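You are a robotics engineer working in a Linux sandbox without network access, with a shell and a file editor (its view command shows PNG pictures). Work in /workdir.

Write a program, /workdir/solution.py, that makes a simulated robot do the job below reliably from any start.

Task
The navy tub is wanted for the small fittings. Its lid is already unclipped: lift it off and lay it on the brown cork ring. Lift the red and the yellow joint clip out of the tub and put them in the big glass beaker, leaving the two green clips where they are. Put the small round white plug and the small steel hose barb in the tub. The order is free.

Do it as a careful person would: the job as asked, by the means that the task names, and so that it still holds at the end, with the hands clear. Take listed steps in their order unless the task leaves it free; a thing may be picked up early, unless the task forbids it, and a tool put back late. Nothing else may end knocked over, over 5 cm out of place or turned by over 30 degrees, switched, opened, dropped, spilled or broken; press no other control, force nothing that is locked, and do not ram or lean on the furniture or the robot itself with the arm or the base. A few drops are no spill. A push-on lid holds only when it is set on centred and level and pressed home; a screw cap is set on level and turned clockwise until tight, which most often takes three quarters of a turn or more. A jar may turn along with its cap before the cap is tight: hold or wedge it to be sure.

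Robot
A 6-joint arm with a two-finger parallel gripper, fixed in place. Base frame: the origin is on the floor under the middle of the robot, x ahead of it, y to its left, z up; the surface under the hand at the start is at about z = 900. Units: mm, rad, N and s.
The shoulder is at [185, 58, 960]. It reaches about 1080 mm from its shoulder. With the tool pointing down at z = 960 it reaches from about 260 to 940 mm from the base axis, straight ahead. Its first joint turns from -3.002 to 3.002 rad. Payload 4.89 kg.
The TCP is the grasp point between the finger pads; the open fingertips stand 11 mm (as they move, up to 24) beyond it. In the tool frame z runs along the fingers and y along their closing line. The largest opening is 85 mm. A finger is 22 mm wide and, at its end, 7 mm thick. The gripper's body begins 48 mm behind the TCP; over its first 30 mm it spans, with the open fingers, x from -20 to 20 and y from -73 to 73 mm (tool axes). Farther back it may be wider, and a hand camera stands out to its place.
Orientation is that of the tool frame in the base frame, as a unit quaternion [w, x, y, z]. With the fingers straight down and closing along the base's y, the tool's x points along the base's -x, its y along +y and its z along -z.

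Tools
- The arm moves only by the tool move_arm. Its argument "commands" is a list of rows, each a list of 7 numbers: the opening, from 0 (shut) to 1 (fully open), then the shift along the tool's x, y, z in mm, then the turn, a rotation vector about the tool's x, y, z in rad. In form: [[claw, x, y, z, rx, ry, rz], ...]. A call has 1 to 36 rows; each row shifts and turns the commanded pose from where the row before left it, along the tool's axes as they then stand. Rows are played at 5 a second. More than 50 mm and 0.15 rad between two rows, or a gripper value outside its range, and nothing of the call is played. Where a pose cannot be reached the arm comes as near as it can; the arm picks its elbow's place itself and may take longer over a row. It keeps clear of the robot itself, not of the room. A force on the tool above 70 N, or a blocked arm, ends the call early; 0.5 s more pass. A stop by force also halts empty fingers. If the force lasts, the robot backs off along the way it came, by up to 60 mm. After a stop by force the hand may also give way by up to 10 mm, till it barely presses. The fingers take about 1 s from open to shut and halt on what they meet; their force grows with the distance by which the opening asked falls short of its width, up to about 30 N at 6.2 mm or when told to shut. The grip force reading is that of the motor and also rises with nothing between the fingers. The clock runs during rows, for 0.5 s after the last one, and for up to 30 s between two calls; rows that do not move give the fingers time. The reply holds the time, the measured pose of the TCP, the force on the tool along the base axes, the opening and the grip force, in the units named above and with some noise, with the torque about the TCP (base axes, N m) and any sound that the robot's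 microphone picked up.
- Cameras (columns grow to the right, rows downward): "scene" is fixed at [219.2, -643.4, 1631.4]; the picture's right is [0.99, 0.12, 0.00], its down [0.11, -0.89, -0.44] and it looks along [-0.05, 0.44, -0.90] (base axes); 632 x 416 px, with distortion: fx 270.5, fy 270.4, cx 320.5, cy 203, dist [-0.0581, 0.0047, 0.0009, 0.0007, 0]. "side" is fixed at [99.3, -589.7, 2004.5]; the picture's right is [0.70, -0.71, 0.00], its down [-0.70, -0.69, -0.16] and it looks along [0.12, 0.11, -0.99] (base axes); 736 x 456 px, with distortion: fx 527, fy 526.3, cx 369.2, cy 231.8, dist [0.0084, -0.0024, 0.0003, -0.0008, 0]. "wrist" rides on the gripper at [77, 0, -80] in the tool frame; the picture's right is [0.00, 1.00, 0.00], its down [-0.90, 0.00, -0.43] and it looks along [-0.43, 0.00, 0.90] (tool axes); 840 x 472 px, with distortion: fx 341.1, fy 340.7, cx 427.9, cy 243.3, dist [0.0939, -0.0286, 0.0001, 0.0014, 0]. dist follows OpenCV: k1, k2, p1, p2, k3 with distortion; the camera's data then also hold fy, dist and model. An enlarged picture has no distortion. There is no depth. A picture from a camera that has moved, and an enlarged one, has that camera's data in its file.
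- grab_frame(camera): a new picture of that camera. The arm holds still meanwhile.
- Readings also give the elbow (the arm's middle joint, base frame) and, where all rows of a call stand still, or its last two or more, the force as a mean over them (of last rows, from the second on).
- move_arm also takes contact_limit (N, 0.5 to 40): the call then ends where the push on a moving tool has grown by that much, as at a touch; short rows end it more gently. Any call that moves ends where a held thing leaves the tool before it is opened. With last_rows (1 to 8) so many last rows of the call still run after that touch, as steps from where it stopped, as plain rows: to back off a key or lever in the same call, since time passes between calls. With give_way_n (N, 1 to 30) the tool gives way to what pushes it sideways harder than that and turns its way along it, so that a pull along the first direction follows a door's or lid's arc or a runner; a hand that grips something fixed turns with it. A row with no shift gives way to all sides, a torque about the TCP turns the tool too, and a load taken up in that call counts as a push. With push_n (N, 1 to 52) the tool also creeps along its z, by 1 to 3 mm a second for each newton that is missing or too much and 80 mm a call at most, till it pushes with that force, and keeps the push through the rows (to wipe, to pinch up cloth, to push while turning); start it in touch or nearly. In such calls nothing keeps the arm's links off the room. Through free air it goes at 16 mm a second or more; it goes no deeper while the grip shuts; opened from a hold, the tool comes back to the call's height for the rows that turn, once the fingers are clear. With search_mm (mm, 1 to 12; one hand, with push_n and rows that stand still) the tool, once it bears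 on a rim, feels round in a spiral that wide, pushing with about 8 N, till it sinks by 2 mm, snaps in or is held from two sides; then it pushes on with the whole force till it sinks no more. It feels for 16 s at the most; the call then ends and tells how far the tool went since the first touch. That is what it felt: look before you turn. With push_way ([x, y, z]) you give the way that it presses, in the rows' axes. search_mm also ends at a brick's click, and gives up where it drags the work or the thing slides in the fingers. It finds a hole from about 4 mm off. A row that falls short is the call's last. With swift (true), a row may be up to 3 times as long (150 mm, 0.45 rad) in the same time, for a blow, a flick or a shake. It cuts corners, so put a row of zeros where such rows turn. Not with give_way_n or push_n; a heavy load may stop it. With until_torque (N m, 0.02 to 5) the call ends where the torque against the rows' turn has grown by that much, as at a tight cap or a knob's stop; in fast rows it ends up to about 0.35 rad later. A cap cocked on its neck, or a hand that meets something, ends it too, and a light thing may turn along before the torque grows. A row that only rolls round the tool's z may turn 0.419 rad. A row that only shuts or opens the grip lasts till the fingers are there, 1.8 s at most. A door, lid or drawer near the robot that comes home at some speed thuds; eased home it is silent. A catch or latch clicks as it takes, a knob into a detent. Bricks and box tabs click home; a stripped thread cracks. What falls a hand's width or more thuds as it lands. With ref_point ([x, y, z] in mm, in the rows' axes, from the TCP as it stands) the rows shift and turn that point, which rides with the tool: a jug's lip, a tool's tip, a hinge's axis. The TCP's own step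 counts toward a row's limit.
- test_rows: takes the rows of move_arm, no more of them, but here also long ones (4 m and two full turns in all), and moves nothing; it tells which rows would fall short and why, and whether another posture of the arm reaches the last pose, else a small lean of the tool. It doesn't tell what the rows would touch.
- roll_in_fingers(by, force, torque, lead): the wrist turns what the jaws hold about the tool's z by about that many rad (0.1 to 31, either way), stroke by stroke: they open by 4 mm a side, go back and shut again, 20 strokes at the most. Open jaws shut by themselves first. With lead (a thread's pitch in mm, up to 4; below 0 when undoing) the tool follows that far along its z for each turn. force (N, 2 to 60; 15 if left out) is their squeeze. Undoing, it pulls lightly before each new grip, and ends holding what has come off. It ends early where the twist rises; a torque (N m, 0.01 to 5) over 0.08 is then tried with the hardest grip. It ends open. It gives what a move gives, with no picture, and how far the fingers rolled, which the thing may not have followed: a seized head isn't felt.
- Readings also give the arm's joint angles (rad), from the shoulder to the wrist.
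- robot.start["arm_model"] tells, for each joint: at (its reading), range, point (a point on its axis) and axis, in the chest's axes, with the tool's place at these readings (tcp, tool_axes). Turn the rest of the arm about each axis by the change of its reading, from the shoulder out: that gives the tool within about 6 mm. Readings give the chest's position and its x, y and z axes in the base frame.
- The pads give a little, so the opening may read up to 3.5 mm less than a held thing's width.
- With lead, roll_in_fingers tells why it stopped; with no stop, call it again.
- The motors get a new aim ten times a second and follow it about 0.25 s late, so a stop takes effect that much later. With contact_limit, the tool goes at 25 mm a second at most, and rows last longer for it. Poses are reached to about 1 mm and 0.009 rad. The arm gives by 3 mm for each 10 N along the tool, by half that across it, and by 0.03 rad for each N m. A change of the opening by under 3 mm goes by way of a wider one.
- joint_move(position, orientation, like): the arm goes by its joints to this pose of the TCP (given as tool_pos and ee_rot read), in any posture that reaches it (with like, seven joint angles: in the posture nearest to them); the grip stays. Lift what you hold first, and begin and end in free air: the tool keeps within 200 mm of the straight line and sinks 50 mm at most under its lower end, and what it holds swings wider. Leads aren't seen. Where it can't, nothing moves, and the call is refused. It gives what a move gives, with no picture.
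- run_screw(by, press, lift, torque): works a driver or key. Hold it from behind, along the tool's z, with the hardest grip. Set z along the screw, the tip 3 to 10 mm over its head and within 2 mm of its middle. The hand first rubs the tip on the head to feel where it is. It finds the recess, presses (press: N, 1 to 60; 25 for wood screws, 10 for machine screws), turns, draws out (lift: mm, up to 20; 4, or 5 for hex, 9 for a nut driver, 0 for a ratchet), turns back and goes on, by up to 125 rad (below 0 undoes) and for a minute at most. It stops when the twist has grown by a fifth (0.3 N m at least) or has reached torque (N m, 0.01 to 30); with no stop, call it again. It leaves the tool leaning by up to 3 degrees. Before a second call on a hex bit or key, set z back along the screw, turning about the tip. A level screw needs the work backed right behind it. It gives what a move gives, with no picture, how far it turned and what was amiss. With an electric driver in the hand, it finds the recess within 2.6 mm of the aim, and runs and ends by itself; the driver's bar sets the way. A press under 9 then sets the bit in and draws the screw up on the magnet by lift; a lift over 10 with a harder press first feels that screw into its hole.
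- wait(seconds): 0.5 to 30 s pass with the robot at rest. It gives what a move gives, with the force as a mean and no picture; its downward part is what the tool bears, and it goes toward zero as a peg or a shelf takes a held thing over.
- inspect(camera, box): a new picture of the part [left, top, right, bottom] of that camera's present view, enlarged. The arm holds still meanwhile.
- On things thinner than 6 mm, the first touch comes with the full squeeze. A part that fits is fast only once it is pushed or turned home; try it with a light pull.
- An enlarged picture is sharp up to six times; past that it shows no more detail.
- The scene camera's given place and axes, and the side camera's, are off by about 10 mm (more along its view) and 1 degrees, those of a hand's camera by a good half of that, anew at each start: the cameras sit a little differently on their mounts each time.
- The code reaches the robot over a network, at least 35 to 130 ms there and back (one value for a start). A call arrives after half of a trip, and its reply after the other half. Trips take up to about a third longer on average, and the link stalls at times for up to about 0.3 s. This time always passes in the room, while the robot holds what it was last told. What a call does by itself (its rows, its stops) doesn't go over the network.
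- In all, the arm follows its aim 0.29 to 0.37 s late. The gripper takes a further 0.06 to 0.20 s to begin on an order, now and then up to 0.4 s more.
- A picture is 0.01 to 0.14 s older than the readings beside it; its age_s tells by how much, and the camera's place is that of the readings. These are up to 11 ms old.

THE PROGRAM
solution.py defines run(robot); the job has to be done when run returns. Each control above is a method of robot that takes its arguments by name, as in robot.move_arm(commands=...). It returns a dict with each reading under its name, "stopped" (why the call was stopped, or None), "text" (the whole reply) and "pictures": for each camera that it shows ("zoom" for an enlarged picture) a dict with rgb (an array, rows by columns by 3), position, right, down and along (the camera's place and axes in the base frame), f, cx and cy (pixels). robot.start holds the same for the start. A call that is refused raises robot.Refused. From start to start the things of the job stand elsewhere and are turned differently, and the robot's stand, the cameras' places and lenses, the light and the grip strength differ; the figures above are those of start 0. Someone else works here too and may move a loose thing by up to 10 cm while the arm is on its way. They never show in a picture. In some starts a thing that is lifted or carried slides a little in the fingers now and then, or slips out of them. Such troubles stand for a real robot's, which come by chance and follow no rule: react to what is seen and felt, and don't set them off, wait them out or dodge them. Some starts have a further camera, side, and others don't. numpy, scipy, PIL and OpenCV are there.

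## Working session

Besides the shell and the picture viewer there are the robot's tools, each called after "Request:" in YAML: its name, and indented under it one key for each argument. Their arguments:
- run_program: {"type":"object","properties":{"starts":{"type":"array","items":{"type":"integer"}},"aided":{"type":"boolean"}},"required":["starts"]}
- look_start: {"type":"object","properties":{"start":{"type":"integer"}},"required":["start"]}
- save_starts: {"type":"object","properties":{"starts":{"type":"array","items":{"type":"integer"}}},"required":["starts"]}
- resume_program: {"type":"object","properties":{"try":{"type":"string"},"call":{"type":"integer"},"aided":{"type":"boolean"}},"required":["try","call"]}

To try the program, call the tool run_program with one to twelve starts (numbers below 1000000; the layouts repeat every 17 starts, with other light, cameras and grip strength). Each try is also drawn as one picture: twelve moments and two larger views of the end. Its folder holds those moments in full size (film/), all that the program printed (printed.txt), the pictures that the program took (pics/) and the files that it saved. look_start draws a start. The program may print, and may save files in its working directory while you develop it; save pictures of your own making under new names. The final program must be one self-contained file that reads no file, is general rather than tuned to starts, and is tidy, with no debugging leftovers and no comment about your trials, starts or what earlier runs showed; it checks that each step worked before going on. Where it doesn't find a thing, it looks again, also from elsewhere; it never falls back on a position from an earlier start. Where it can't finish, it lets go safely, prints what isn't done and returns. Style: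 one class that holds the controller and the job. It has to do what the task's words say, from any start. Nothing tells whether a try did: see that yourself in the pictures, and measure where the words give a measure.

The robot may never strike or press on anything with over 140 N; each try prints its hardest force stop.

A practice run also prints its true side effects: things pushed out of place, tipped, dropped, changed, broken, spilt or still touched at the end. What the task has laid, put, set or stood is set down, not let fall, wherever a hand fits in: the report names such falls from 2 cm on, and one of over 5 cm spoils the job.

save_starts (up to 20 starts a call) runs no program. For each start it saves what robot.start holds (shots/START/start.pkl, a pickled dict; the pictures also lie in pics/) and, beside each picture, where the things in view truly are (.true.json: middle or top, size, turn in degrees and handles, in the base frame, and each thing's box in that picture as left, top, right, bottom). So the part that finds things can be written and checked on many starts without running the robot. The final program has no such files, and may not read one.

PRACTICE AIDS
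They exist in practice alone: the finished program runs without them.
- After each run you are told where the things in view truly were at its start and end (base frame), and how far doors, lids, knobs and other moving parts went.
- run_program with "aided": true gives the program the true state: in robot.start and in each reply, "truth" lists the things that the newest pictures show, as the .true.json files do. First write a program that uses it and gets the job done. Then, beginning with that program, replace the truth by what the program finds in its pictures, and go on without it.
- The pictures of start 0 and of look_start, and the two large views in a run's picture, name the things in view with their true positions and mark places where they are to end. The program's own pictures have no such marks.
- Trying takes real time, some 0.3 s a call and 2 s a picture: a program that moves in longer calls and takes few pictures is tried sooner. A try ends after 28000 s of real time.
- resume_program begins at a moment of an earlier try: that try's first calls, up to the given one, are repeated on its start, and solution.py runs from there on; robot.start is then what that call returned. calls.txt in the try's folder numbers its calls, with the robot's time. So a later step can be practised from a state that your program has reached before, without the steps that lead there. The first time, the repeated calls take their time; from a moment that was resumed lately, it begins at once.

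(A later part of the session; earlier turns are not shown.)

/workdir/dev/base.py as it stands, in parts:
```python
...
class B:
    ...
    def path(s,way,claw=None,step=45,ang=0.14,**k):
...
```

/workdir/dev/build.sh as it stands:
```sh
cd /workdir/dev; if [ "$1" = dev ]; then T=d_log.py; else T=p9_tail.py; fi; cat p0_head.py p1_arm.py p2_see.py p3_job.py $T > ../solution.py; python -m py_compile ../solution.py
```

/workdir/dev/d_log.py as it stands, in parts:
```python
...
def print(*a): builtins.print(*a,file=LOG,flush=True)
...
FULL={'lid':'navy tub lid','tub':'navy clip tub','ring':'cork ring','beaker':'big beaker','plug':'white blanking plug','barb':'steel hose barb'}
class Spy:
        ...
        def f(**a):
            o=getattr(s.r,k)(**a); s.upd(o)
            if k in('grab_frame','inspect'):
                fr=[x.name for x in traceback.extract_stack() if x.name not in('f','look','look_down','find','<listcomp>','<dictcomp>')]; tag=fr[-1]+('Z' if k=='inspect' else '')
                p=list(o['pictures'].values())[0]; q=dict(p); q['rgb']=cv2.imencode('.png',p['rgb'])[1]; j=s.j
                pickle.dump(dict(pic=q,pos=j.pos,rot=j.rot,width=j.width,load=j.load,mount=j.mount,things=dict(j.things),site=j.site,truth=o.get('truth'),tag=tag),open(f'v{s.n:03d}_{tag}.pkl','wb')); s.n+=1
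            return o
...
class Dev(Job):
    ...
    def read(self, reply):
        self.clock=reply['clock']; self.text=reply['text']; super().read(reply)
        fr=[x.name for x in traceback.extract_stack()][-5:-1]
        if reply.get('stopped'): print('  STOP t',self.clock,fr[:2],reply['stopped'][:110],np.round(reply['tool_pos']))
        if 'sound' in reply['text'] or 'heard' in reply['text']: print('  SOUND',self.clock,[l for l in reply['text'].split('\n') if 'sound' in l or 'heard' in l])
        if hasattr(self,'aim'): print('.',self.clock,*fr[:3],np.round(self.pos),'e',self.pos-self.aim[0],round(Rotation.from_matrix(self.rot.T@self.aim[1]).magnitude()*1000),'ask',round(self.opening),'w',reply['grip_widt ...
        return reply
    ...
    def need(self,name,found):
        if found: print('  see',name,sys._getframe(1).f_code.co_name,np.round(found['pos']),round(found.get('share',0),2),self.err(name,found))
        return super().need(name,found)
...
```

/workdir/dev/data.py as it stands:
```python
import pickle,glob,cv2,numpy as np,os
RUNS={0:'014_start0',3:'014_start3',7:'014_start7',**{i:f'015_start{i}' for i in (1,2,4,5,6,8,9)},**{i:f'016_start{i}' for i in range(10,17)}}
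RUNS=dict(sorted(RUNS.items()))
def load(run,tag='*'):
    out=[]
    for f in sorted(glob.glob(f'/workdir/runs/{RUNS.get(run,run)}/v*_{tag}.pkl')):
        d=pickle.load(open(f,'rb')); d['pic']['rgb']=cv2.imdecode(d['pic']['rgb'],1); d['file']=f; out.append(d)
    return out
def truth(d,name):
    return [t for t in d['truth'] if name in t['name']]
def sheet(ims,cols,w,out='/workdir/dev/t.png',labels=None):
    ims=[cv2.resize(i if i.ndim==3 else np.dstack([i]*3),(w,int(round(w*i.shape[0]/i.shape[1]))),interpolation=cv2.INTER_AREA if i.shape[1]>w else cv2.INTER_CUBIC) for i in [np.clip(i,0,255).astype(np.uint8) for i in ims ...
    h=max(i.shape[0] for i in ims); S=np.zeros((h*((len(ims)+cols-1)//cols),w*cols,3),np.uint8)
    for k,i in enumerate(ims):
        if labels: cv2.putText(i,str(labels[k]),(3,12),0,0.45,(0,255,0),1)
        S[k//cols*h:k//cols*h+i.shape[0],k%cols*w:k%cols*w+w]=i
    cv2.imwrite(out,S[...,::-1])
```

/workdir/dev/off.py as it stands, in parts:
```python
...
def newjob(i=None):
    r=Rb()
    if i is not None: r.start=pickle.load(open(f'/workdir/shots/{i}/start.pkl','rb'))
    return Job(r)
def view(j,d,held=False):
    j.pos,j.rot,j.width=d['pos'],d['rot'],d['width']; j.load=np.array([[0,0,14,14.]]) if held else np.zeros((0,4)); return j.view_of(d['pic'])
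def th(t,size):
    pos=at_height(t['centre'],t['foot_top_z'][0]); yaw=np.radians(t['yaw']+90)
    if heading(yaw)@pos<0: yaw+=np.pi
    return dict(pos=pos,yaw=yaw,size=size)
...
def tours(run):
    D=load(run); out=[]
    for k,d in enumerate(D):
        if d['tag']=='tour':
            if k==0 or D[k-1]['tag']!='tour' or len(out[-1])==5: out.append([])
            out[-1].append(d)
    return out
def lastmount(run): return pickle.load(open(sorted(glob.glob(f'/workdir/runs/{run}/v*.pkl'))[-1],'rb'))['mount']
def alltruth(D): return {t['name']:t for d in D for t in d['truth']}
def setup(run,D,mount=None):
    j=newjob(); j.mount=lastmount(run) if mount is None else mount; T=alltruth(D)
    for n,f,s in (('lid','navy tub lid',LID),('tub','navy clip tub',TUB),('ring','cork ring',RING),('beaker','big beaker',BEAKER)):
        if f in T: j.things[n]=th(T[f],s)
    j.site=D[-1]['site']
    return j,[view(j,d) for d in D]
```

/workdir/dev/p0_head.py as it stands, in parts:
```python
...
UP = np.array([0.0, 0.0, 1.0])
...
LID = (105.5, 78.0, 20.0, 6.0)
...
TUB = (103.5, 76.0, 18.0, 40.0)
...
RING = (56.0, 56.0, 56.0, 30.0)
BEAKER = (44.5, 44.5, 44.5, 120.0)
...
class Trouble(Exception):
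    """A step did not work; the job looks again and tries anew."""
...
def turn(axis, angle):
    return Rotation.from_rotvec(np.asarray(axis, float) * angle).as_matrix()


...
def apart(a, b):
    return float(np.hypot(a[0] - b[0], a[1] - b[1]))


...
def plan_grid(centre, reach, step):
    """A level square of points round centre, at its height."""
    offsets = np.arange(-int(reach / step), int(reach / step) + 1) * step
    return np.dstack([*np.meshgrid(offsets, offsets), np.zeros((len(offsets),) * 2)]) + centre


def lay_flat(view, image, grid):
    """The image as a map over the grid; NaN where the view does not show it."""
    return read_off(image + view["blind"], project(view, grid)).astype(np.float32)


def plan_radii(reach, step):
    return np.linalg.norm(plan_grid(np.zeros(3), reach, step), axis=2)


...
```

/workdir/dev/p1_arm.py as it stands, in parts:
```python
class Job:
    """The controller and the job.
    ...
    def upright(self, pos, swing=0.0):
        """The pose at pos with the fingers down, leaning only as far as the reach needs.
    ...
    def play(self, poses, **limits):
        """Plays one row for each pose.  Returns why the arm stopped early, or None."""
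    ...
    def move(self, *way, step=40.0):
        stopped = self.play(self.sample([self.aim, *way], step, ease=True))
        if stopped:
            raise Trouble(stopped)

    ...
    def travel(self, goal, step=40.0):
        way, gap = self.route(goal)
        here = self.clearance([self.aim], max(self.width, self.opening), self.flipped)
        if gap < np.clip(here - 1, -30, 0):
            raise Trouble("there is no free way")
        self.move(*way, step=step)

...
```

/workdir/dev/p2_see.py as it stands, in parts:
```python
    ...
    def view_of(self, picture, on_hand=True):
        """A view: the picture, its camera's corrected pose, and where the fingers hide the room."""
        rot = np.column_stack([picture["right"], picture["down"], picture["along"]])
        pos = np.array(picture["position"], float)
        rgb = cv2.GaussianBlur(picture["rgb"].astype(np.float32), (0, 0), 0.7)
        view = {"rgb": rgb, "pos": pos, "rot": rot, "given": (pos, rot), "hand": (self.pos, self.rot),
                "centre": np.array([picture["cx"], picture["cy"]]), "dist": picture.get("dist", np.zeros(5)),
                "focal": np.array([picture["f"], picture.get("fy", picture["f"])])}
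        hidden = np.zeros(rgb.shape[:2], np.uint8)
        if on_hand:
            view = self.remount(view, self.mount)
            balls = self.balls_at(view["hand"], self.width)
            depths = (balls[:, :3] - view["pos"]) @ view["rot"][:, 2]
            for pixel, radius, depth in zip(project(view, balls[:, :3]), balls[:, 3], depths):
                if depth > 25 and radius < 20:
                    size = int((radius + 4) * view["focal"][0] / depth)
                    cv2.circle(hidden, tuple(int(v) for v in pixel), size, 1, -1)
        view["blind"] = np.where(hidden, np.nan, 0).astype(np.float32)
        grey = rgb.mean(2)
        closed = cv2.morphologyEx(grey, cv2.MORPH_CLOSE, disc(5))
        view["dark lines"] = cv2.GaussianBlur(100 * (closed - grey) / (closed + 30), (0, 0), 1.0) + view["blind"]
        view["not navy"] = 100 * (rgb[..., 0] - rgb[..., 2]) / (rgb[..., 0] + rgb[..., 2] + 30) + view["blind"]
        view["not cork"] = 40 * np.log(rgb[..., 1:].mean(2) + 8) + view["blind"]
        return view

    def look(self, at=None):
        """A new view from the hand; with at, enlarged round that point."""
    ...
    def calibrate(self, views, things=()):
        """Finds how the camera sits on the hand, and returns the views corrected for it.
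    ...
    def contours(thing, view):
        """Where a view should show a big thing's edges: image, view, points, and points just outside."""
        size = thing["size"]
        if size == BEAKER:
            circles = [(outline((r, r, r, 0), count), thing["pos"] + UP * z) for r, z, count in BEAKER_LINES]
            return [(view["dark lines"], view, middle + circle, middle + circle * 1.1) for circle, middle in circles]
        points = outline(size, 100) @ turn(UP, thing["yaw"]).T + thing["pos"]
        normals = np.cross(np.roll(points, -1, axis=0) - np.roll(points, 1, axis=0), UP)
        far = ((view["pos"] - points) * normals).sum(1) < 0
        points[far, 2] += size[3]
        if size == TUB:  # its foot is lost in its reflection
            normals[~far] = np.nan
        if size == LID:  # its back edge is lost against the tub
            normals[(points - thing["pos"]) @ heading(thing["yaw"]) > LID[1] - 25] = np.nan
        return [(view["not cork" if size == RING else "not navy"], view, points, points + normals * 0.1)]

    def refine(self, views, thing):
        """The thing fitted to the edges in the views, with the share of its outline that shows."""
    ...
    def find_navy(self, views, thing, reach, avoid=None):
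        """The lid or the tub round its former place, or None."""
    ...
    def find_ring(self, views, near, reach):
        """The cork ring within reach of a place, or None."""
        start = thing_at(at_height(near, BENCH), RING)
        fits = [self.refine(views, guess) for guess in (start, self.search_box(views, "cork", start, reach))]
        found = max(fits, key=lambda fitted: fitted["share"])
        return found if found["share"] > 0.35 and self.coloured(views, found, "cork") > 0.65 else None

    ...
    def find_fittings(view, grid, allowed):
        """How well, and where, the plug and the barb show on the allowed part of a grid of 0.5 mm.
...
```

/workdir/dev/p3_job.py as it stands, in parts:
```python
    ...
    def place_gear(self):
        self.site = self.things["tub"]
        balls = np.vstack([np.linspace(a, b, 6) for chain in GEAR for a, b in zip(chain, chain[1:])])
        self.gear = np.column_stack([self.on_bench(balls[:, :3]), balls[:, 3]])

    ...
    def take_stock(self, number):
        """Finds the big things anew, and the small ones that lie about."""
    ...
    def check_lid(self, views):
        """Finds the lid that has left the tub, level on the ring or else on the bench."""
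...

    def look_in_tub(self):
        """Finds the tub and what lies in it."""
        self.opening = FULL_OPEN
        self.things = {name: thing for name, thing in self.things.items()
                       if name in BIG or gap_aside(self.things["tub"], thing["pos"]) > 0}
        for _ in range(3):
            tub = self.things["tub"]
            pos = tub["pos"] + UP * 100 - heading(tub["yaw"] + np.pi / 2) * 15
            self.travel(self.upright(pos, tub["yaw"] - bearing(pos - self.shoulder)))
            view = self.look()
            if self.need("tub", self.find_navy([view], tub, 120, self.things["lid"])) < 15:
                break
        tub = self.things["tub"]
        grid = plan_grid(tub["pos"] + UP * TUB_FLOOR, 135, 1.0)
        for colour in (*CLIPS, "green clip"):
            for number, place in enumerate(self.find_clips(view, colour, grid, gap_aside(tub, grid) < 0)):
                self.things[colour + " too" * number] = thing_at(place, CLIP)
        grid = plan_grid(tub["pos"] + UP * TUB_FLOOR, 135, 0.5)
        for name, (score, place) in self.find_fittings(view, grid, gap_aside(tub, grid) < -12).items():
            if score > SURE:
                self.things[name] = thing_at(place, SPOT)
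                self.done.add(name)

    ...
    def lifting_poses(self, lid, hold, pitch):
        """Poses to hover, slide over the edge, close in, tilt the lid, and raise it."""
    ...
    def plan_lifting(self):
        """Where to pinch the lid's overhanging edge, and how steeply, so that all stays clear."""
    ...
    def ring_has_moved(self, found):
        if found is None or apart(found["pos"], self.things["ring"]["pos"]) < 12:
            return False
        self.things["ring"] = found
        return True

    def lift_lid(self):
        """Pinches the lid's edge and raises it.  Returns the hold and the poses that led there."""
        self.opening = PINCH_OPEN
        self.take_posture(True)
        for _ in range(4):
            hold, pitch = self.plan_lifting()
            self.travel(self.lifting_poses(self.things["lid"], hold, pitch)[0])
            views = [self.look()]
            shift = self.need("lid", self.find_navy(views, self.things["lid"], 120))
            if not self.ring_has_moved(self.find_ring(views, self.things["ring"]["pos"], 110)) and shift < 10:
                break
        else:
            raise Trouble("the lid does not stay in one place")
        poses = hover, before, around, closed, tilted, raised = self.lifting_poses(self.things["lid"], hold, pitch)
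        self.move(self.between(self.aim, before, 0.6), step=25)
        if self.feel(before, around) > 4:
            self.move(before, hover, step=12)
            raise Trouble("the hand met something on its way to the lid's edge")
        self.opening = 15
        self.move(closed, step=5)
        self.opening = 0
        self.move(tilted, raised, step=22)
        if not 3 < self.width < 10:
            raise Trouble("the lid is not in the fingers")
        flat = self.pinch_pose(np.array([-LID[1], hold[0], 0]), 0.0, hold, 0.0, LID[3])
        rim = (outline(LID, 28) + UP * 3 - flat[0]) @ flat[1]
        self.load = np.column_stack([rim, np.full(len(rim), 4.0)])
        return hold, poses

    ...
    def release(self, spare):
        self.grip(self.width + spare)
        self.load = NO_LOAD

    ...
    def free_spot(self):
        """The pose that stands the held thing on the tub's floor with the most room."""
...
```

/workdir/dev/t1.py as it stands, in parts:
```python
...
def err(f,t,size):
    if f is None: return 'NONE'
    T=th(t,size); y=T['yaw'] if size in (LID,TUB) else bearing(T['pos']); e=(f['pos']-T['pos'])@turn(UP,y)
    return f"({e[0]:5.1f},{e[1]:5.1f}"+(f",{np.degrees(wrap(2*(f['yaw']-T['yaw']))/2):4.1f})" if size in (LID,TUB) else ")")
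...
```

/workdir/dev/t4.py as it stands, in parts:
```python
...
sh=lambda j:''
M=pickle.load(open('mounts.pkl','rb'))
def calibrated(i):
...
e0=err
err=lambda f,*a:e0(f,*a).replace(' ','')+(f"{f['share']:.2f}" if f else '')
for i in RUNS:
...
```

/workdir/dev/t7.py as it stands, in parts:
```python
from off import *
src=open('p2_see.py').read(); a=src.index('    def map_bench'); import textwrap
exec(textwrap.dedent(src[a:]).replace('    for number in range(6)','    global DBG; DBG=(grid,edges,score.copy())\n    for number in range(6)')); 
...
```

View /workdir/dev/t.png

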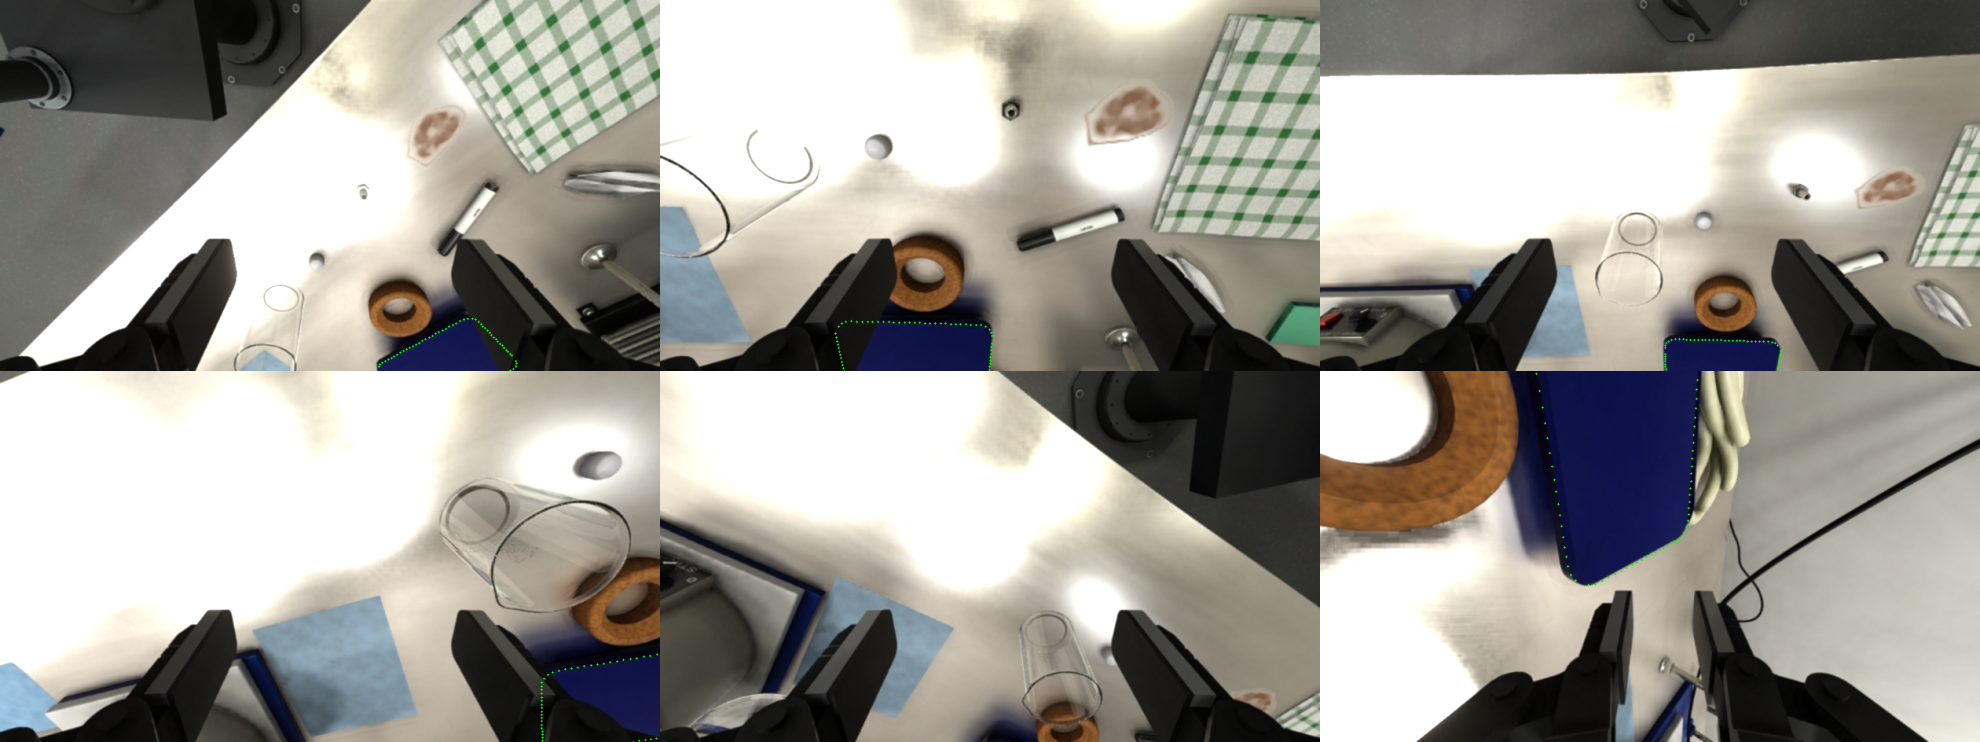

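```bash
cd /workdir/dev; cat t1.py | head -20; cat > t14.py <<'E'
from off import *
from t1 import err
mode=sys.argv[1]
ov=Job.view_of
def vo(self,p,on_hand=True):
    v=ov(self,p,on_hand); rgb=v['rgb']
    if mode=='diff': v['not navy']=rgb[...,0]-rgb[...,2]+v['blind']
    if mode=='blue': v['not navy']=-np.clip(rgb[...,2]-2*rgb[...,0],0,None)+v['blind']
    return v
Job.view_of=vo
for run in [f'018_start{i}' for i in range(17,25)]+['017_start26']:
    for D in tours(run)[:2]:
        T=alltruth(D); 
        if T['navy tub lid']['centre'][2]<940: break
        j=newjob(); j.need('lid',tours(run)[0][0]['things']['lid']); j.place_gear(); V=[view(j,d) for d in D]; j.tour=lambda n:V; j.map_bench=lambda v:0
        try: j.take_stock(0)
        except Trouble as e: print(run,e); continue
        print(run[-2:],*[err(j.things[n],T[f],s)+f"{j.things[n]['share']:.2f}" for n,f,s in (('lid','navy tub lid',LID),('ring','cork ring',RING),('beaker','big beaker',BEAKER))],j.mount[:3],np.degrees(j.mount[3:]))
E
python t14.py diff > /tmp/a.txt & python t14.py blue > /tmp/b.txt; wait; cat /tmp/a.txt /tmp/b.txt
```

```text
from off import *
def err(f,t,size):
    if f is None: return 'NONE'
    T=th(t,size); y=T['yaw'] if size in (LID,TUB) else bearing(T['pos']); e=(f['pos']-T['pos'])@turn(UP,y)
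    return f"({e[0]:5.1f},{e[1]:5.1f}"+(f",{np.degrees(wrap(2*(f['yaw']-T['yaw']))/2):4.1f})" if size in (LID,TUB) else ")")
def sh(j): return str(np.round(j.share,2).tolist())
def tr(D,n): return [t for d in D for t in truth(d,n)][-1]
if __name__=='__main__':
  for i in RUNS:
    t0=time.time(); j,D,V=calibrated(i); P=j.robot.start['pictures']; j0=newjob(i)
    S=[j0.view_of(p,k=='wrist') for k,p in P.items() if k!='side']
    g=j0.search_box(S,'navy',dict(pos=np.array([500,-250,940.]),yaw=0,size=(90,90,90,6)),700); g=j0.search_box(S,'navy',dict(pos=g['pos'],yaw=bearing(g['pos']-j.shoulder),size=LID),60); T=tr(D,'tub lid'); t1=time.time()
    out=[i,'first',err(g,T,LID)]
    lid=j.find_navy(V,g,100); out+=['lid',err(lid,T,LID),sh(j)]; j.things['lid']=lid; t2=time.time()
    c=lid['pos']-heading(lid['yaw'])*330-heading(lid['yaw']+np.pi/2)*130
    r=j.find_ring(V,c,480); out+=['ring',err(r,tr(D,'cork'),RING),sh(j)]; j.things['ring']=r; t3=time.time()
    b=j.find_beaker(V,c,480); out+=['beaker',err(b,tr(D,'beaker'),BEAKER),sh(j)]
    print(*out,np.diff([t0,t1,t2,t3,time.time()]))
17 ( -1.6, -1.4,-0.2)0.94 (  0.8,  0.5)0.63 ( -1.4,  0.5)0.89 [11.9 -0.4 -2.7] [ 0.2  0.4 -0.1]
18 (  1.3, -0.3,-0.2)0.93 (  0.1,  0.0)0.70 (  1.3,  0.4)0.95 [3.2 5.4 0.9] [-0.1 -0.  -0.8]
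19 (  2.3,  0.3, 0.1)1.00 ( -0.7,  0.0)1.00 (  2.0, -0.3)0.93 [-4.3 -1.1 12.8] [ 0.   0.3 -0.5]
20 (  1.2,  0.2, 0.2)0.99 ( -0.4, -0.3)0.94 (  0.4,  0.9)0.93 [  4.9   1.5 -12.5] [-0.2  0.1 -0.3]
21 (  0.9,  0.7, 0.1)1.00 ( -0.7,  0.7)0.98 (  1.0, -1.3)0.96 [ 0.9 -2.3 -9.1] [ 0.1 -0.2 -0.2]
22 (  3.2,  0.3, 0.0)0.97 ( -1.1,  0.3)0.99 (  1.0, -1.6)0.88 [0.5 3.5 9.5] [-0.5 -0.8 -0.1]
23 ( -0.2, -2.5, 0.1)1.00 (  1.2, -1.0)0.77 ( -1.9, -0.6)0.90 [-7.1 -2.4  5.7] [0.1 0.2 0.1]
23 (  0.3, -0.3,-0.0)1.00 (  1.8, -0.9)0.73 ( -2.0, -0.2)0.93 [-7.3 -2.3  5.7] [-0.1  0.2  0.1]
24 (  2.8,  1.9, 0.2)1.00 ( -0.8,  0.4)0.90 (  2.8, -0.8)0.99 [-9.3  1.7 19.5] [-0.1 -0.3  0. ]
26 (  1.9,  1.8, 0.1)0.97 ( -1.2,  0.5)0.96 ( -2.8, -0.9)0.91 [-8.4 -5.7  8.2] [ 0.1 -0.3 -0.6]
17 ( -2.7, -3.4,-2.9)0.77 (  0.7, -0.1)0.63 ( -1.2,  0.6)0.89 [11.9 -0.2 -2.6] [ 0.2  0.4 -0.1]
18 (  1.4, -2.6,-0.3)0.87 ( -0.1, -0.0)0.70 (  1.3,  0.3)0.95 [3.2 5.4 0.9] [-0.1  0.  -0.8]
19 (  2.2, -0.7, 0.0)1.00 ( -0.6, -0.0)1.00 (  2.1, -0.2)0.93 [-4.3 -1.2 12.8] [ 0.   0.3 -0.5]
20 (  1.4, -1.4, 0.3)0.97 ( -0.2, -0.5)0.94 (  0.5,  0.9)0.92 [  4.9   1.6 -12.4] [-0.2  0.1 -0.2]
21 (  2.7,  1.0, 2.3)0.99 ( -0.8,  0.3)0.99 (  1.0, -1.4)0.97 [ 0.9 -2.1 -9.2] [ 0.1 -0.2 -0.1]
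22 (  2.3,  0.1,-0.3)0.88 ( -1.1,  0.3)0.99 (  1.0, -1.6)0.88 [0.5 3.5 9.5] [-0.5 -0.8 -0.1]
23 (  5.4, -2.8,-0.1)0.97 (  1.4, -1.2)0.78 ( -1.6, -0.8)0.91 [-7.  -2.3  5.8] [0.1 0.1 0.1]
23 (  5.3, -2.2, 0.1)0.99 (  1.5, -1.3)0.72 ( -1.9, -0.5)0.93 [-7.4 -2.2  5.6] [0.  0.2 0.1]
24 (  4.1,  0.7, 0.9)0.99 ( -0.5,  0.3)0.90 (  2.9, -0.7)0.99 [-9.2  1.8 19.5] [-0.1 -0.3  0. ]
26 (  3.2,  0.2, 0.4)0.96 ( -0.6,  0.3)0.97 ( -2.4, -0.9)0.91 [-8.3 -5.6  8.3] [ 0.2 -0.5 -0.6]
```

```bash
cd /workdir/dev; cat > t15.py <<'E'
from off import *
from t1 import err
mode=sys.argv[1]
ov=Job.view_of
def vo(self,p,on_hand=True):
    v=ov(self,p,on_hand); rgb=v['rgb']
    if mode=='diff': v['not navy']=rgb[...,0]-rgb[...,2]+v['blind']
    if mode=='mix': v['not navy']=(rgb[...,0]-rgb[...,2])*10/np.sqrt(rgb[...,0]+rgb[...,2]+30)+v['blind']
    return v
Job.view_of=vo
M=pickle.load(open('mounts.pkl','rb'))
e=lambda f,*a:err(f,*a).replace(' ','')+(f"{f['share']:.2f}" if f else '')
def off(t,size,s): 
    T=th(t,size); T['pos']=T['pos']+np.append(rng.normal(0,s,2),0); T['yaw']+=rng.normal(0,.02); return T
for i in list(RUNS)+[f'018_start{i}' for i in range(17,25)]:
    j=newjob(); rng=np.random.default_rng(1); out=[str(i)[-2:]]
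    if isinstance(i,int):
        D=load(i,'survey'); V=j.calibrate([view(j,d) for d in D]); T=alltruth(D); j.calibrate(V,(th(T['navy tub lid'],LID),th(T['cork ring'],RING))); d=load(i,'lid')[-1]
    else: j.mount=lastmount(i); d=load(i,'lift_lid')[0]
    v=view(j,d); T=truth(d,'tub lid')[0]; out+=[e(j.find_navy([v],off(T,LID,s),110),T,LID) for s in (3,8,50)]
    print(*out)
E
python t15.py diff > /tmp/a.txt & python t15.py ratio > /tmp/b.txt; wait; paste -d'|' /tmp/a.txt /tmp/b.txt
```

```text
0 (-0.1,-0.8,0.1)1.00 (-0.1,-0.9,0.1)1.00 (-0.1,-0.9,0.1)1.00|0 (0.1,-3.2,-0.3)0.98 (0.1,-3.2,-0.3)0.98 (0.1,-3.2,-0.3)0.98
1 (-1.0,2.4,-0.2)0.80 (-1.0,2.4,-0.3)0.78 (-1.0,2.3,-0.2)0.80|1 (-1.0,2.5,-0.3)0.80 (-1.0,2.5,-0.3)0.80 (-1.0,2.5,-0.3)0.80
2 (-1.3,2.4,-0.1)0.95 (-1.3,2.5,-0.1)0.95 (-1.3,2.2,-0.1)0.95|2 (-1.2,2.9,-0.2)0.95 (-1.2,2.9,-0.2)0.95 (-1.2,2.9,-0.2)0.95
3 (1.3,1.5,0.0)0.82 (1.3,1.2,0.0)0.82 (1.3,1.5,0.0)0.82|3 (1.2,0.8,-0.1)0.85 (1.2,0.7,-0.1)0.85 (1.2,0.5,-0.2)0.85
4 (-1.4,5.7,-0.1)0.88 (-1.4,5.5,-0.2)0.88 (-1.4,5.6,-0.2)0.88|4 (-1.2,4.8,-0.2)0.88 (-1.2,5.0,-0.2)0.88 (-1.2,5.0,-0.2)0.88
5 (0.3,1.6,0.2)0.90 (0.3,1.6,0.2)0.90 (0.3,1.6,0.2)0.90|5 (0.2,-1.6,-0.1)0.93 (0.2,-1.6,-0.1)0.93 (0.2,-1.5,-0.1)0.93
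6 (-0.3,1.4,-0.1)1.00 (-15.2,1.5,-0.0)0.80 (-0.4,1.4,-0.1)1.00|6 (-0.7,0.0,-0.5)1.00 (-0.7,-0.0,-0.5)1.00 (-0.7,-0.0,-0.5)1.00
7 (-0.4,2.0,0.1)1.00 (-0.4,2.0,0.1)1.00 (-0.4,2.0,0.1)1.00|7 (-0.4,0.8,-0.1)1.00 (-0.4,0.8,-0.1)1.00 (-0.4,0.8,-0.1)1.00
8 (-1.1,2.9,-0.2)1.00 (-1.1,2.9,-0.2)1.00 (-1.1,2.9,-0.1)1.00|8 (-1.1,2.1,-0.3)1.00 (-1.2,2.1,-0.3)1.00 (-1.1,2.1,-0.3)1.00
9 (0.1,2.3,-0.1)1.00 (0.0,2.3,-0.1)1.00 (0.1,2.3,-0.1)1.00|9 (0.2,1.2,-0.1)1.00 (0.2,1.2,-0.1)1.00 (0.3,1.2,-0.1)1.00
10 (-0.6,2.2,-0.0)0.80 (-0.6,2.3,-0.0)0.80 (-0.6,2.1,-0.0)0.80|10 (-0.5,1.6,-0.2)0.80 (-0.5,1.6,-0.2)0.80 (-0.5,1.5,-0.2)0.80
11 (-0.3,1.1,-0.2)1.00 (-0.2,1.1,-0.2)1.00 (-24.1,1.2,0.0)0.79|11 (-0.3,-0.1,-0.4)1.00 (-0.3,-0.1,-0.4)1.00 (-23.4,0.1,-0.3)0.75
12 (-0.7,1.9,-0.2)0.80 (-0.7,1.9,-0.1)0.80 (-0.7,1.9,-0.1)0.80|12 (-0.6,2.6,-0.1)0.82 (-0.6,2.7,-0.1)0.82 (-0.6,2.7,-0.1)0.82
13 (-0.3,2.9,-0.1)0.90 (-0.3,3.3,-0.1)0.90 (-0.3,3.2,-0.1)0.90|13 (-0.1,3.5,-0.1)0.90 (-0.1,3.6,-0.1)0.93 (-0.1,3.5,-0.1)0.90
14 (0.4,1.2,-0.1)1.00 (0.4,1.2,-0.0)1.00 (0.4,1.2,-0.1)1.00|14 (0.4,0.0,-0.2)1.00 (0.4,0.0,-0.2)1.00 (0.4,0.0,-0.2)1.00
15 (0.9,1.4,-0.0)1.00 (-24.3,1.4,0.1)0.85 (0.9,1.5,0.1)1.00|15 (0.3,0.2,-0.3)0.98 (0.2,0.1,-0.4)0.98 (0.3,0.1,-0.4)0.98
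16 (-1.3,1.8,-0.1)0.90 (-1.3,1.8,-0.1)0.90 (-1.3,1.9,-0.1)0.90|16 (-1.2,2.8,-0.1)0.90 (-1.2,2.7,-0.1)0.90 (-1.2,3.0,-0.1)0.90
17 (-1.5,0.6,0.0)1.00 (-1.5,0.6,-0.0)1.00 (-1.5,0.6,-0.0)1.00|17 (-1.7,0.0,0.2)1.00 (-1.7,0.0,0.2)1.00 (-1.7,0.0,0.2)1.00
18 (0.3,2.3,-0.1)0.82 (0.3,2.4,-0.1)0.82 (0.3,2.4,-0.1)0.82|18 (0.2,3.2,-0.0)0.82 (0.2,3.2,-0.0)0.82 (0.2,3.2,-0.0)0.82
19 (-1.5,2.4,0.0)0.93 (-1.5,2.3,0.0)0.93 (-1.5,2.4,-0.0)0.93|19 (-1.3,3.3,0.1)0.90 (-1.4,3.3,0.1)0.90 (-1.4,3.5,0.1)0.90
20 (1.2,3.2,-0.0)0.85 (1.2,3.2,-0.0)0.85 (1.3,3.1,-0.0)0.85|20 (1.2,4.2,0.0)0.85 (1.3,4.3,0.0)0.85 (1.3,4.2,0.0)0.85
21 (-1.0,3.1,0.2)0.93 (-1.0,3.2,0.2)0.93 (-1.1,3.2,0.2)0.93|21 (-1.0,4.3,0.3)0.93 (-1.0,4.2,0.3)0.93 (-1.0,4.4,0.3)0.93
22 (0.0,1.0,-0.2)1.00 (-0.0,1.0,-0.1)1.00 (0.0,0.9,-0.1)1.00|22 (0.0,0.9,-0.1)1.00 (0.0,0.8,-0.1)1.00 (0.0,0.8,-0.1)1.00
23 (0.4,1.6,0.1)0.88 (-17.5,-25.7,-89.6)0.63 (-17.6,-25.7,-89.7)0.63|23 (0.0,2.4,0.2)0.88 (-19.5,-25.0,-89.5)0.63 (-19.5,-25.0,-89.5)0.63
24 (-0.8,-1.0,0.0)0.80 (-0.8,-0.7,0.0)0.78 (-0.8,-0.7,0.0)0.78|24 (-0.8,-0.0,-0.0)0.75 (-0.8,0.1,0.1)0.72 (-0.8,-0.0,-0.0)0.75
```

```bash
cd /workdir/dev; cat > t16.py <<'E'
from off import *
from t1 import err
mode=sys.argv[1]
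ov=Job.view_of
def vo(self,p,on_hand=True):
    v=ov(self,p,on_hand); rgb=v['rgb']
    if mode=='diff': v['not navy']=rgb[...,0]-rgb[...,2]+v['blind']
    return v
Job.view_of=vo
e=lambda f,*a:err(f,*a).replace(' ','')+(f"{f['share']:.2f}" if f else '')
for run in [f'018_start{i}' for i in range(17,25)]+['017_start26']:
    out=[run[-2:]]
    for D in tours(run)[1:3]:
        T=alltruth(D)
        if T['navy tub lid']['centre'][2]>940: continue
        j,V=setup(run,D); j.check_lid(V); out+=[e(j.things['lid'],T['navy tub lid'],LID),j.things['lid']['pos'][2]]
    for d in load(run,'look_in_tub')[:2]:
        v=view(j,d); T=truth(d,'clip tub')[0]; out+=[e(j.find_navy([v],th(T,TUB),110),T,TUB)]
    print(*out)
E
python t16.py diff > /tmp/a.txt & python t16.py ratio > /tmp/b.txt; wait; paste -d'\n' /tmp/a.txt /tmp/b.txt
```

```text
17 (-6.5,-0.5,0.0)1.00 930.0 (-6.4,-1.1,0.0)1.00 930.0 (0.2,-0.2,-0.3)1.00 (0.0,-0.4,-0.3)1.00
17 (-4.9,0.2,-0.1)0.99 930.0 (-5.0,-1.4,-0.1)0.99 930.0 (-1.3,-0.1,-0.3)0.98 (-1.7,-0.5,-0.4)0.94
18 (-5.9,-0.6,-0.3)1.00 930.0 (-5.7,0.2,-0.2)0.99 930.0 (-0.1,-0.3,-0.0)1.00 (-0.1,0.0,0.0)1.00
18 (-3.4,-0.4,-0.3)0.99 930.0 (-3.4,0.1,-0.3)0.97 930.0 (-0.6,-0.4,-0.4)1.00 (-0.3,0.0,-0.1)1.00
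19 (-0.7,0.8,0.3)1.00 930.0 (0.4,0.2,0.2)1.00 (0.4,-0.1,0.0)1.00
19 (-0.7,0.6,0.3)1.00 930.0 (0.3,0.1,-0.0)1.00 (0.1,-0.0,0.0)1.00
20 (-3.1,-1.9,-1.5)0.99 930.0 (-1.5,-1.0,0.2)1.00 930.0 (-0.0,0.1,-0.0)1.00 (-0.6,-0.0,-0.2)1.00
20 (-0.8,-1.5,0.3)1.00 930.0 (-1.0,-0.5,0.3)1.00 930.0 (0.0,0.1,-0.0)1.00 (-1.2,-0.1,-0.9)0.98
21 (-3.6,0.4,-0.7)1.00 930.0 (-3.4,0.7,-0.6)1.00 930.0 (0.3,-0.0,0.0)1.00 (0.1,0.0,-0.1)1.00
21 (-1.8,0.2,-0.7)1.00 930.0 (-2.0,0.7,-0.0)1.00 930.0 (-0.2,-0.4,-0.3)0.97 (-1.3,-0.1,-0.5)0.94
22 (-1.5,-0.1,-0.3)1.00 930.0 (-1.4,0.3,-0.4)1.00 930.0 (0.3,0.1,-0.2)1.00 (0.6,-0.1,-0.1)1.00
22 (-0.5,-1.0,-0.3)0.97 930.0 (-0.5,-0.2,-0.5)1.00 930.0 (-1.3,0.2,-0.5)0.95 (-1.0,0.0,-0.5)0.97
23
23
24 (-2.5,1.2,-0.2)1.00 930.0 (-2.5,0.6,-0.2)1.00 930.0 (0.5,0.0,0.2)1.00 (0.5,-0.6,0.1)1.00
24 (-1.8,-0.3,-0.4)1.00 930.0 (-1.6,0.7,-0.2)0.99 930.0 (-0.1,0.2,0.1)1.00 (-0.2,-0.3,0.2)1.00
26 (-2.4,0.1,0.5)0.99 930.0 (-2.4,0.1,0.5)1.00 930.0 (-1.3,-0.1,0.0)1.00 (-1.7,0.1,-0.1)1.00
26 (-1.4,-0.1,0.5)0.98 930.0 (-1.6,0.0,0.6)1.00 930.0 (-2.7,0.2,0.0)1.00 (-3.0,0.5,-0.0)1.00
```

```bash
cd /workdir/dev; python - <<'E'
s=open('p2_see.py').read()
s=s.replace('''        view["not navy"] = 100 * (rgb[..., 0] - rgb[..., 2]) / (rgb[..., 0] + rgb[..., 2] + 30) + view["blind"]
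''','''        view["not blue"] = rgb[..., 0] - rgb[..., 2] + view["blind"]
        view["not navy"] = 100 * view["not blue"] / (rgb[..., 0] + rgb[..., 2] + 30)
''')
s=s.replace('''        return [(view["not cork" if size == RING else "not navy"], view, points, points + normals * 0.1)]''','''        image = view[{LID: "not blue", TUB: "not navy", RING: "not cork"}[size]]
        return [(image, view, points, points + normals * 0.1)]''')
open('p2_see.py','w').write(s)
s=open('p3_job.py').read()
a=s.index("        for _ in range(4):\n            hold, pitch = self.plan_lifting()"); b=s.index("        poses = hover, before, around, closed, tilted, raised")
s=s[:a]+'''        hold, pitch = self.plan_lifting()
        self.travel(self.lifting_poses(self.things["lid"], hold, pitch)[0])
        views = [self.look()]
        lid = self.refine(views, self.things["lid"])
        if lid["share"] < 0.55 or apart(lid["pos"], self.things["lid"]["pos"]) > 11:
            raise Trouble("the lid is not where it was")
        if self.ring_has_moved(self.find_ring(views, self.things["ring"]["pos"], 110)):
            raise Trouble("the ring is not where it was")
        self.need("lid", lid)
'''+s[b:]
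open('p3_job.py','w').write(s)
E
cat > t17.py <<'E'
from off import *
ims=[];L=[]
for run in sorted(os.path.basename(r) for p in sys.argv[1:] for r in glob.glob('/workdir/runs/'+p)):
    for d in load(run,'identifyZ'):
        j=newjob(); j.mount=d['mount']; v=view(j,d); S=[t for n,t in d['things'].items() if 'spot' in n]
        pos=min(S,key=lambda t:apart(t['pos'],v['pos']))['pos']; r=j.find_fittings(v,plan_grid(pos,50,.5),plan_radii(50,.5)<22)
        T=min(d['truth'],key=lambda t:apart(t['centre'],pos),default=None); nm=T['name'][-4:]+str(round(T['tilt'])) if T and apart(T['centre'],pos)<15 else '-'
        G=plan_grid(pos+UP*18,50,.5); ims.append(np.dstack([np.nan_to_num(lay_flat(v,v['rgb'][...,c],G)) for c in range(3)])); L.append(f"{run[-2:]} {nm} p{r['plug'][0]:.2f} b{r['barb'][0]:.2f}")
sheet(ims,9,200,labels=L)
E
python t17.py '018_*' '017_start26'
```

```text
(no output)
```

View /workdir/dev/t.png

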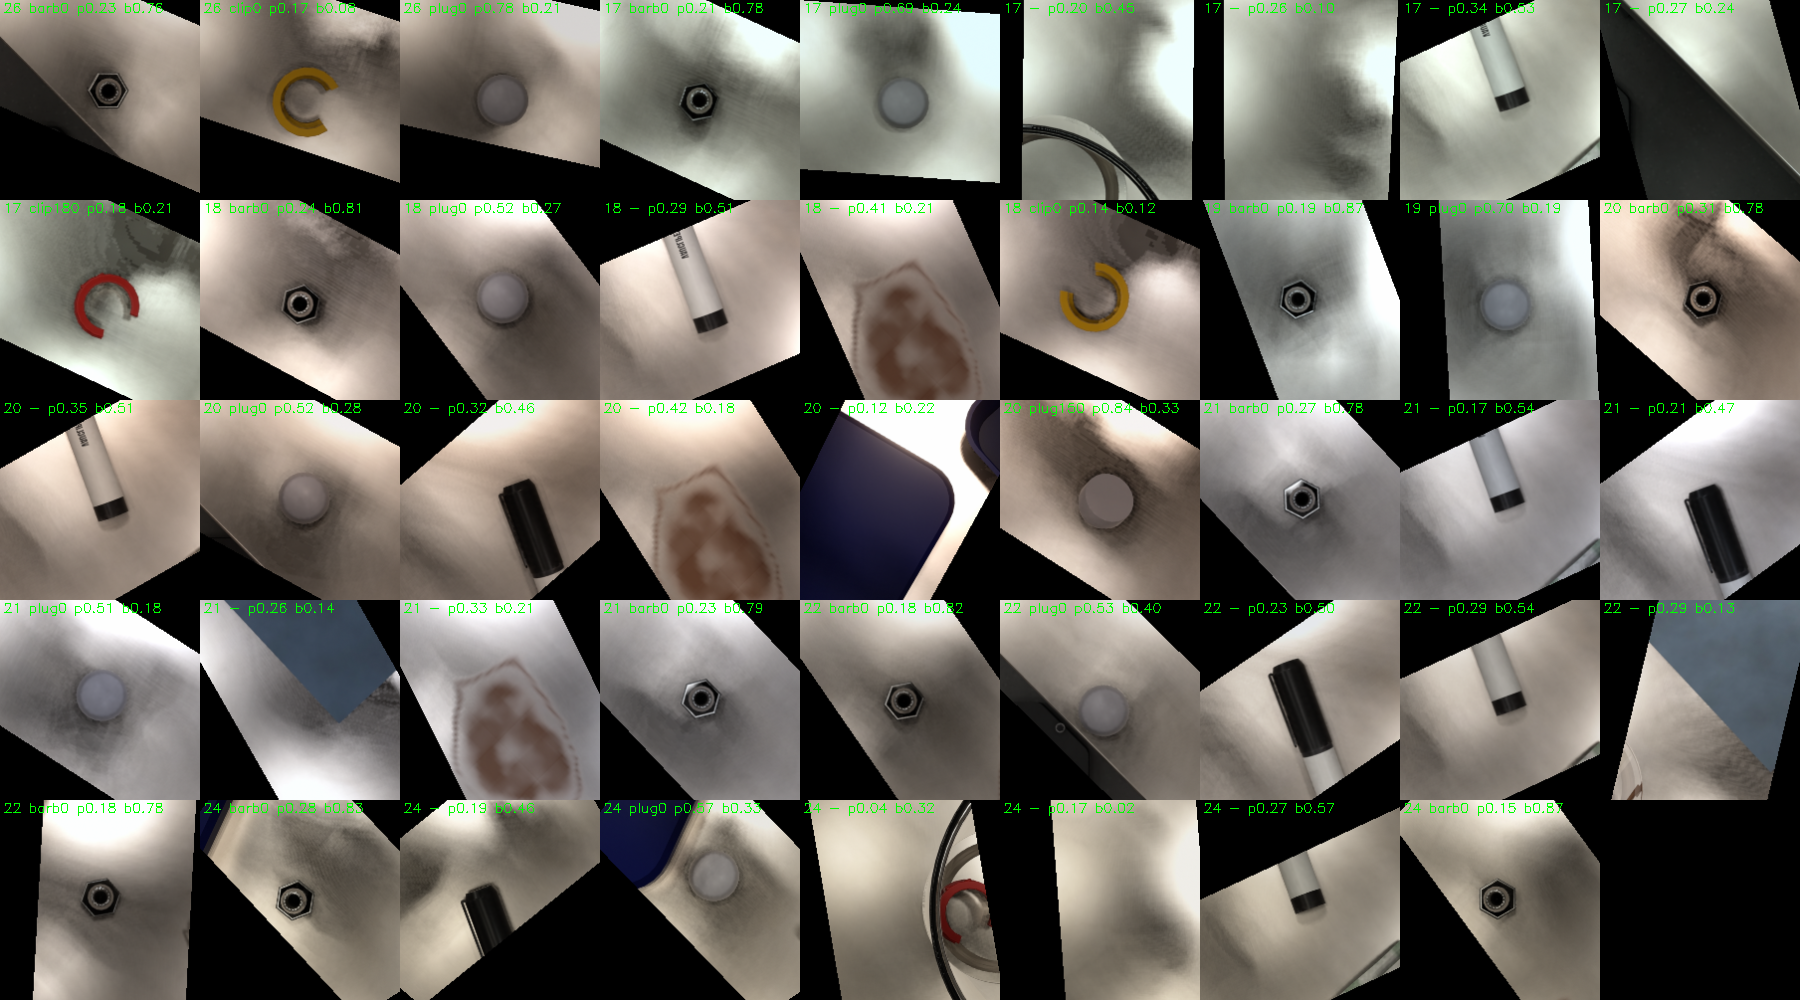

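```bash
cd /workdir; grep -h 'fittings look_in_tub' runs/018_*/log.txt | python -c "
import sys,re
from collections import defaultdict
S=defaultdict(list)
for l in sys.stdin:
    for n,s,e in re.findall(r\"'(\w+)': \(([-\d.]+), 'ERR ([\d.]+)\",l): S[n,float(e)<15].append(float(s))
for k,v in sorted(S.items()): print(k,len(v),sorted(v)[:6],sorted(v)[-6:])
"; cat > dev/d_drop.py <<'E'

class Drop(Dev):
    """practice only: lets fittings tumble, to get pictures of them lying"""
    n=0
    def put_in_tub(self,name):
        self.n+=1
        if self.n<=6:
            p=self.aim[0].copy(); tilt=[0.9,-0.8,0.7,0.9,-0.8,0.7][self.n-1]
            self.move((p,self.aim[1]@turn([0,1,0],tilt*0.8)),step=20)
            self.move((p-UP*25,self.aim[1]),step=20); self.release(20); self.play([self.aim]*5); self.move((p+UP*30,self.aim[1]),step=20); self.move(self.upright(p+UP*40)); self.idle=0
            raise Trouble('dropped on purpose')
        if self.n<=8 and name=='barb':
            pose=self.free_spot(); p=pose[0]+UP*50; self.travel((p+UP*30,pose[1])); self.move((p,pose[1]@turn([0,1,0],0.6)),step=20); self.release(20); self.play([self.aim]*5); self.move((p+UP*40,pose[1])); return
        super().put_in_tub(name)
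    def move_clip(self,name): self.done.add(name)
    def plan_grasp(self,name):
        r=super().plan_grasp(name); print('  tilt',self.robot.T[FULL[name]]['tilt']); return r
Dev=Drop
E
cd dev; cat p0_head.py p1_arm.py p2_see.py p3_job.py d_log.py d_drop.py > ../solution.py
```

```text
('barb', False) 28 [0.12, 0.12, 0.13, 0.13, 0.13, 0.13] [0.33, 0.33, 0.34, 0.35, 0.36, 0.54]
('barb', True) 16 [0.66, 0.66, 0.67, 0.67, 0.68, 0.69] [0.78, 0.78, 0.78, 0.79, 0.8, 0.81]
('plug', False) 26 [0.0, 0.0, 0.0, 0.0, 0.0, -0.0] [0.09, 0.13, 0.13, 0.13, 0.13, 0.15]
('plug', True) 18 [0.8, 0.8, 0.8, 0.87, 0.88, 0.88] [0.9, 0.91, 0.91, 0.92, 0.92, 0.99]
```

Request:
run_program:
  starts: [25,30]
  aided: true

```text
start 25: the program ran to its end; ended at 636 s after 327 calls; force stops 0; side effects: marker was pushed out of place; white blanking plug was let fall 4 cm into its place; steel hose barb was let fall 4 cm into its place; picture: runs/019_start25/film.png
truly, at the start (base frame, mm): navy tub lid middle [809.0, -15.0, 943.0], turned -90.0 degrees; cork ring middle [615.0, -186.0, 915.0], turned -6.0 degrees; big beaker middle [394.0, -299.0, 960.0], turned 51.0 degrees; white blanking plug middle [512.0, -93.0, 910.0], turned -20.0 degrees; navy clip tub middle [830.0, -13.0, 920.0], turned -87.0 degrees; steel hose barb middle [336.0, -60.0, 913.0], turned -121.0 degrees; yellow vent valve middle [705.0, 253.0, 1259.0], turned to 0.0 degrees (shut 0.0, open 90.0); hose flange clamp wing nut middle [695.0, -384.0, 1460.0], turned to -0.0 degrees (shut 0.0, open 180.0); marker pen middle [590.0, 180.0, 909.0], turned -65.0 degrees
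truly, at the end (base frame, mm): navy tub lid middle [619.0, -189.0, 933.0], turned -114.0 degrees; cork ring middle [615.0, -186.0, 915.0], turned -6.0 degrees; joint clip middle [855.0, -40.0, 913.0], turned 58.0 degrees; big beaker middle [394.0, -299.0, 960.0], turned 51.0 degrees; joint clip middle [808.0, 65.0, 913.0], turned 43.0 degrees; white blanking plug middle [576.0, -105.0, 910.0], turned -157.0 degrees; navy clip tub middle [830.0, -13.0, 920.0], turned -87.0 degrees; steel hose barb middle [785.0, -86.0, 917.0], turned 128.0 degrees; yellow vent valve middle [705.0, 253.0, 1259.0], turned to 0.0 degrees (shut 0.0, open 90.0); joint clip middle [809.0, -74.0, 913.0], turned 121.0 degrees
truly, parts that move: yellow vent valve turns from 0 (shut) to 90 (open) degrees: 0 at the start, 0 to 0 on the way, 0 at the end; hose flange clamp wing nut turns from 0 (shut) to 180 (open) degrees: -0 at the start, -0 to -0 on the way, -0 at the end; red vacuum valve turns from 0 (shut) to 90 (open) degrees: 0 at the start, 0 to 0 on the way, 0 at the end; black joint clamp turns from 0 (shut) to 100 (open) degrees: 0 at the start, 0 to 0 on the way, 0 at the end; joint clamp lock screw turns from 0 (shut) to 180 (open) degrees: 0 at the start, 0 to 0 on the way, 0 at the end; stirrer dial turns from 0 (shut) to 270 (open) degrees: 0 at the start, 0 to 0 on the way, 0 at the end; big flange clamp turns from 0 (shut) to 60 (open) degrees: -0 at the start, -0 to -0 on the way, -0 at the end; mantle heat switch turns from 0 (shut) to 24 (open) degrees: -0 at the start, -0 to -0 on the way, -0 at the end
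3 done

start 30: the program ran to its end; ended at 527 s after 285 calls; force stops 0; side effects: none; picture: runs/019_start30/film.png
truly, at the start (base frame, mm): navy tub lid middle [561.0, -582.0, 943.0], turned -135.0 degrees; cork ring middle [383.0, -450.0, 915.0], turned -132.0 degrees; big beaker middle [92.0, -554.0, 960.0], turned -36.0 degrees; white blanking plug middle [336.0, -258.0, 910.0], turned -137.0 degrees; navy clip tub middle [578.0, -596.0, 920.0], turned -132.0 degrees; steel hose barb middle [436.0, -310.0, 913.0], turned -51.0 degrees; yellow vent valve middle [677.0, -320.0, 1259.0], turned to 0.0 degrees (shut 0.0, open 90.0); red vacuum valve middle [747.0, -322.0, 1268.0], turned to 0.0 degrees (shut 0.0, open 90.0); marker pen middle [545.0, -290.0, 909.0], turned -110.0 degrees
truly, at the end (base frame, mm): navy tub lid middle [383.0, -453.0, 933.0], turned -115.0 degrees; cork ring middle [383.0, -450.0, 915.0], turned -132.0 degrees; joint clip middle [577.0, -622.0, 913.0], turned 5.0 degrees; big beaker middle [92.0, -554.0, 960.0], turned -36.0 degrees; joint clip middle [579.0, -567.0, 913.0], turned -65.0 degrees; white blanking plug middle [266.0, -225.0, 914.0], turned -126.0 degrees; navy clip tub middle [578.0, -596.0, 920.0], turned -132.0 degrees; steel hose barb middle [464.0, -306.0, 913.0], turned 49.0 degrees; marker pen middle [545.0, -290.0, 909.0], turned -110.0 degrees; yellow vent valve middle [677.0, -320.0, 1259.0], turned to 0.0 degrees (shut 0.0, open 90.0)
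truly, parts that move: yellow vent valve turns from 0 (shut) to 90 (open) degrees: 0 at the start, 0 to 0 on the way, 0 at the end; red vacuum valve turns from 0 (shut) to 90 (open) degrees: 0 at the start, 0 to 0 on the way, 0 at the end; black joint clamp turns from 0 (shut) to 100 (open) degrees: 0 at the start, 0 to 0 on the way, 0 at the end; stirrer dial turns from 0 (shut) to 270 (open) degrees: 0 at the start, 0 to 0 on the way, 0 at the end; hose flange clamp wing nut turns from 0 (shut) to 180 (open) degrees: -0 at the start, -0 to -0 on the way, -0 at the end; mantle heat switch turns from 0 (shut) to 24 (open) degrees: -0 at the start, -0 to -0 on the way, -0 at the end
3 done
```

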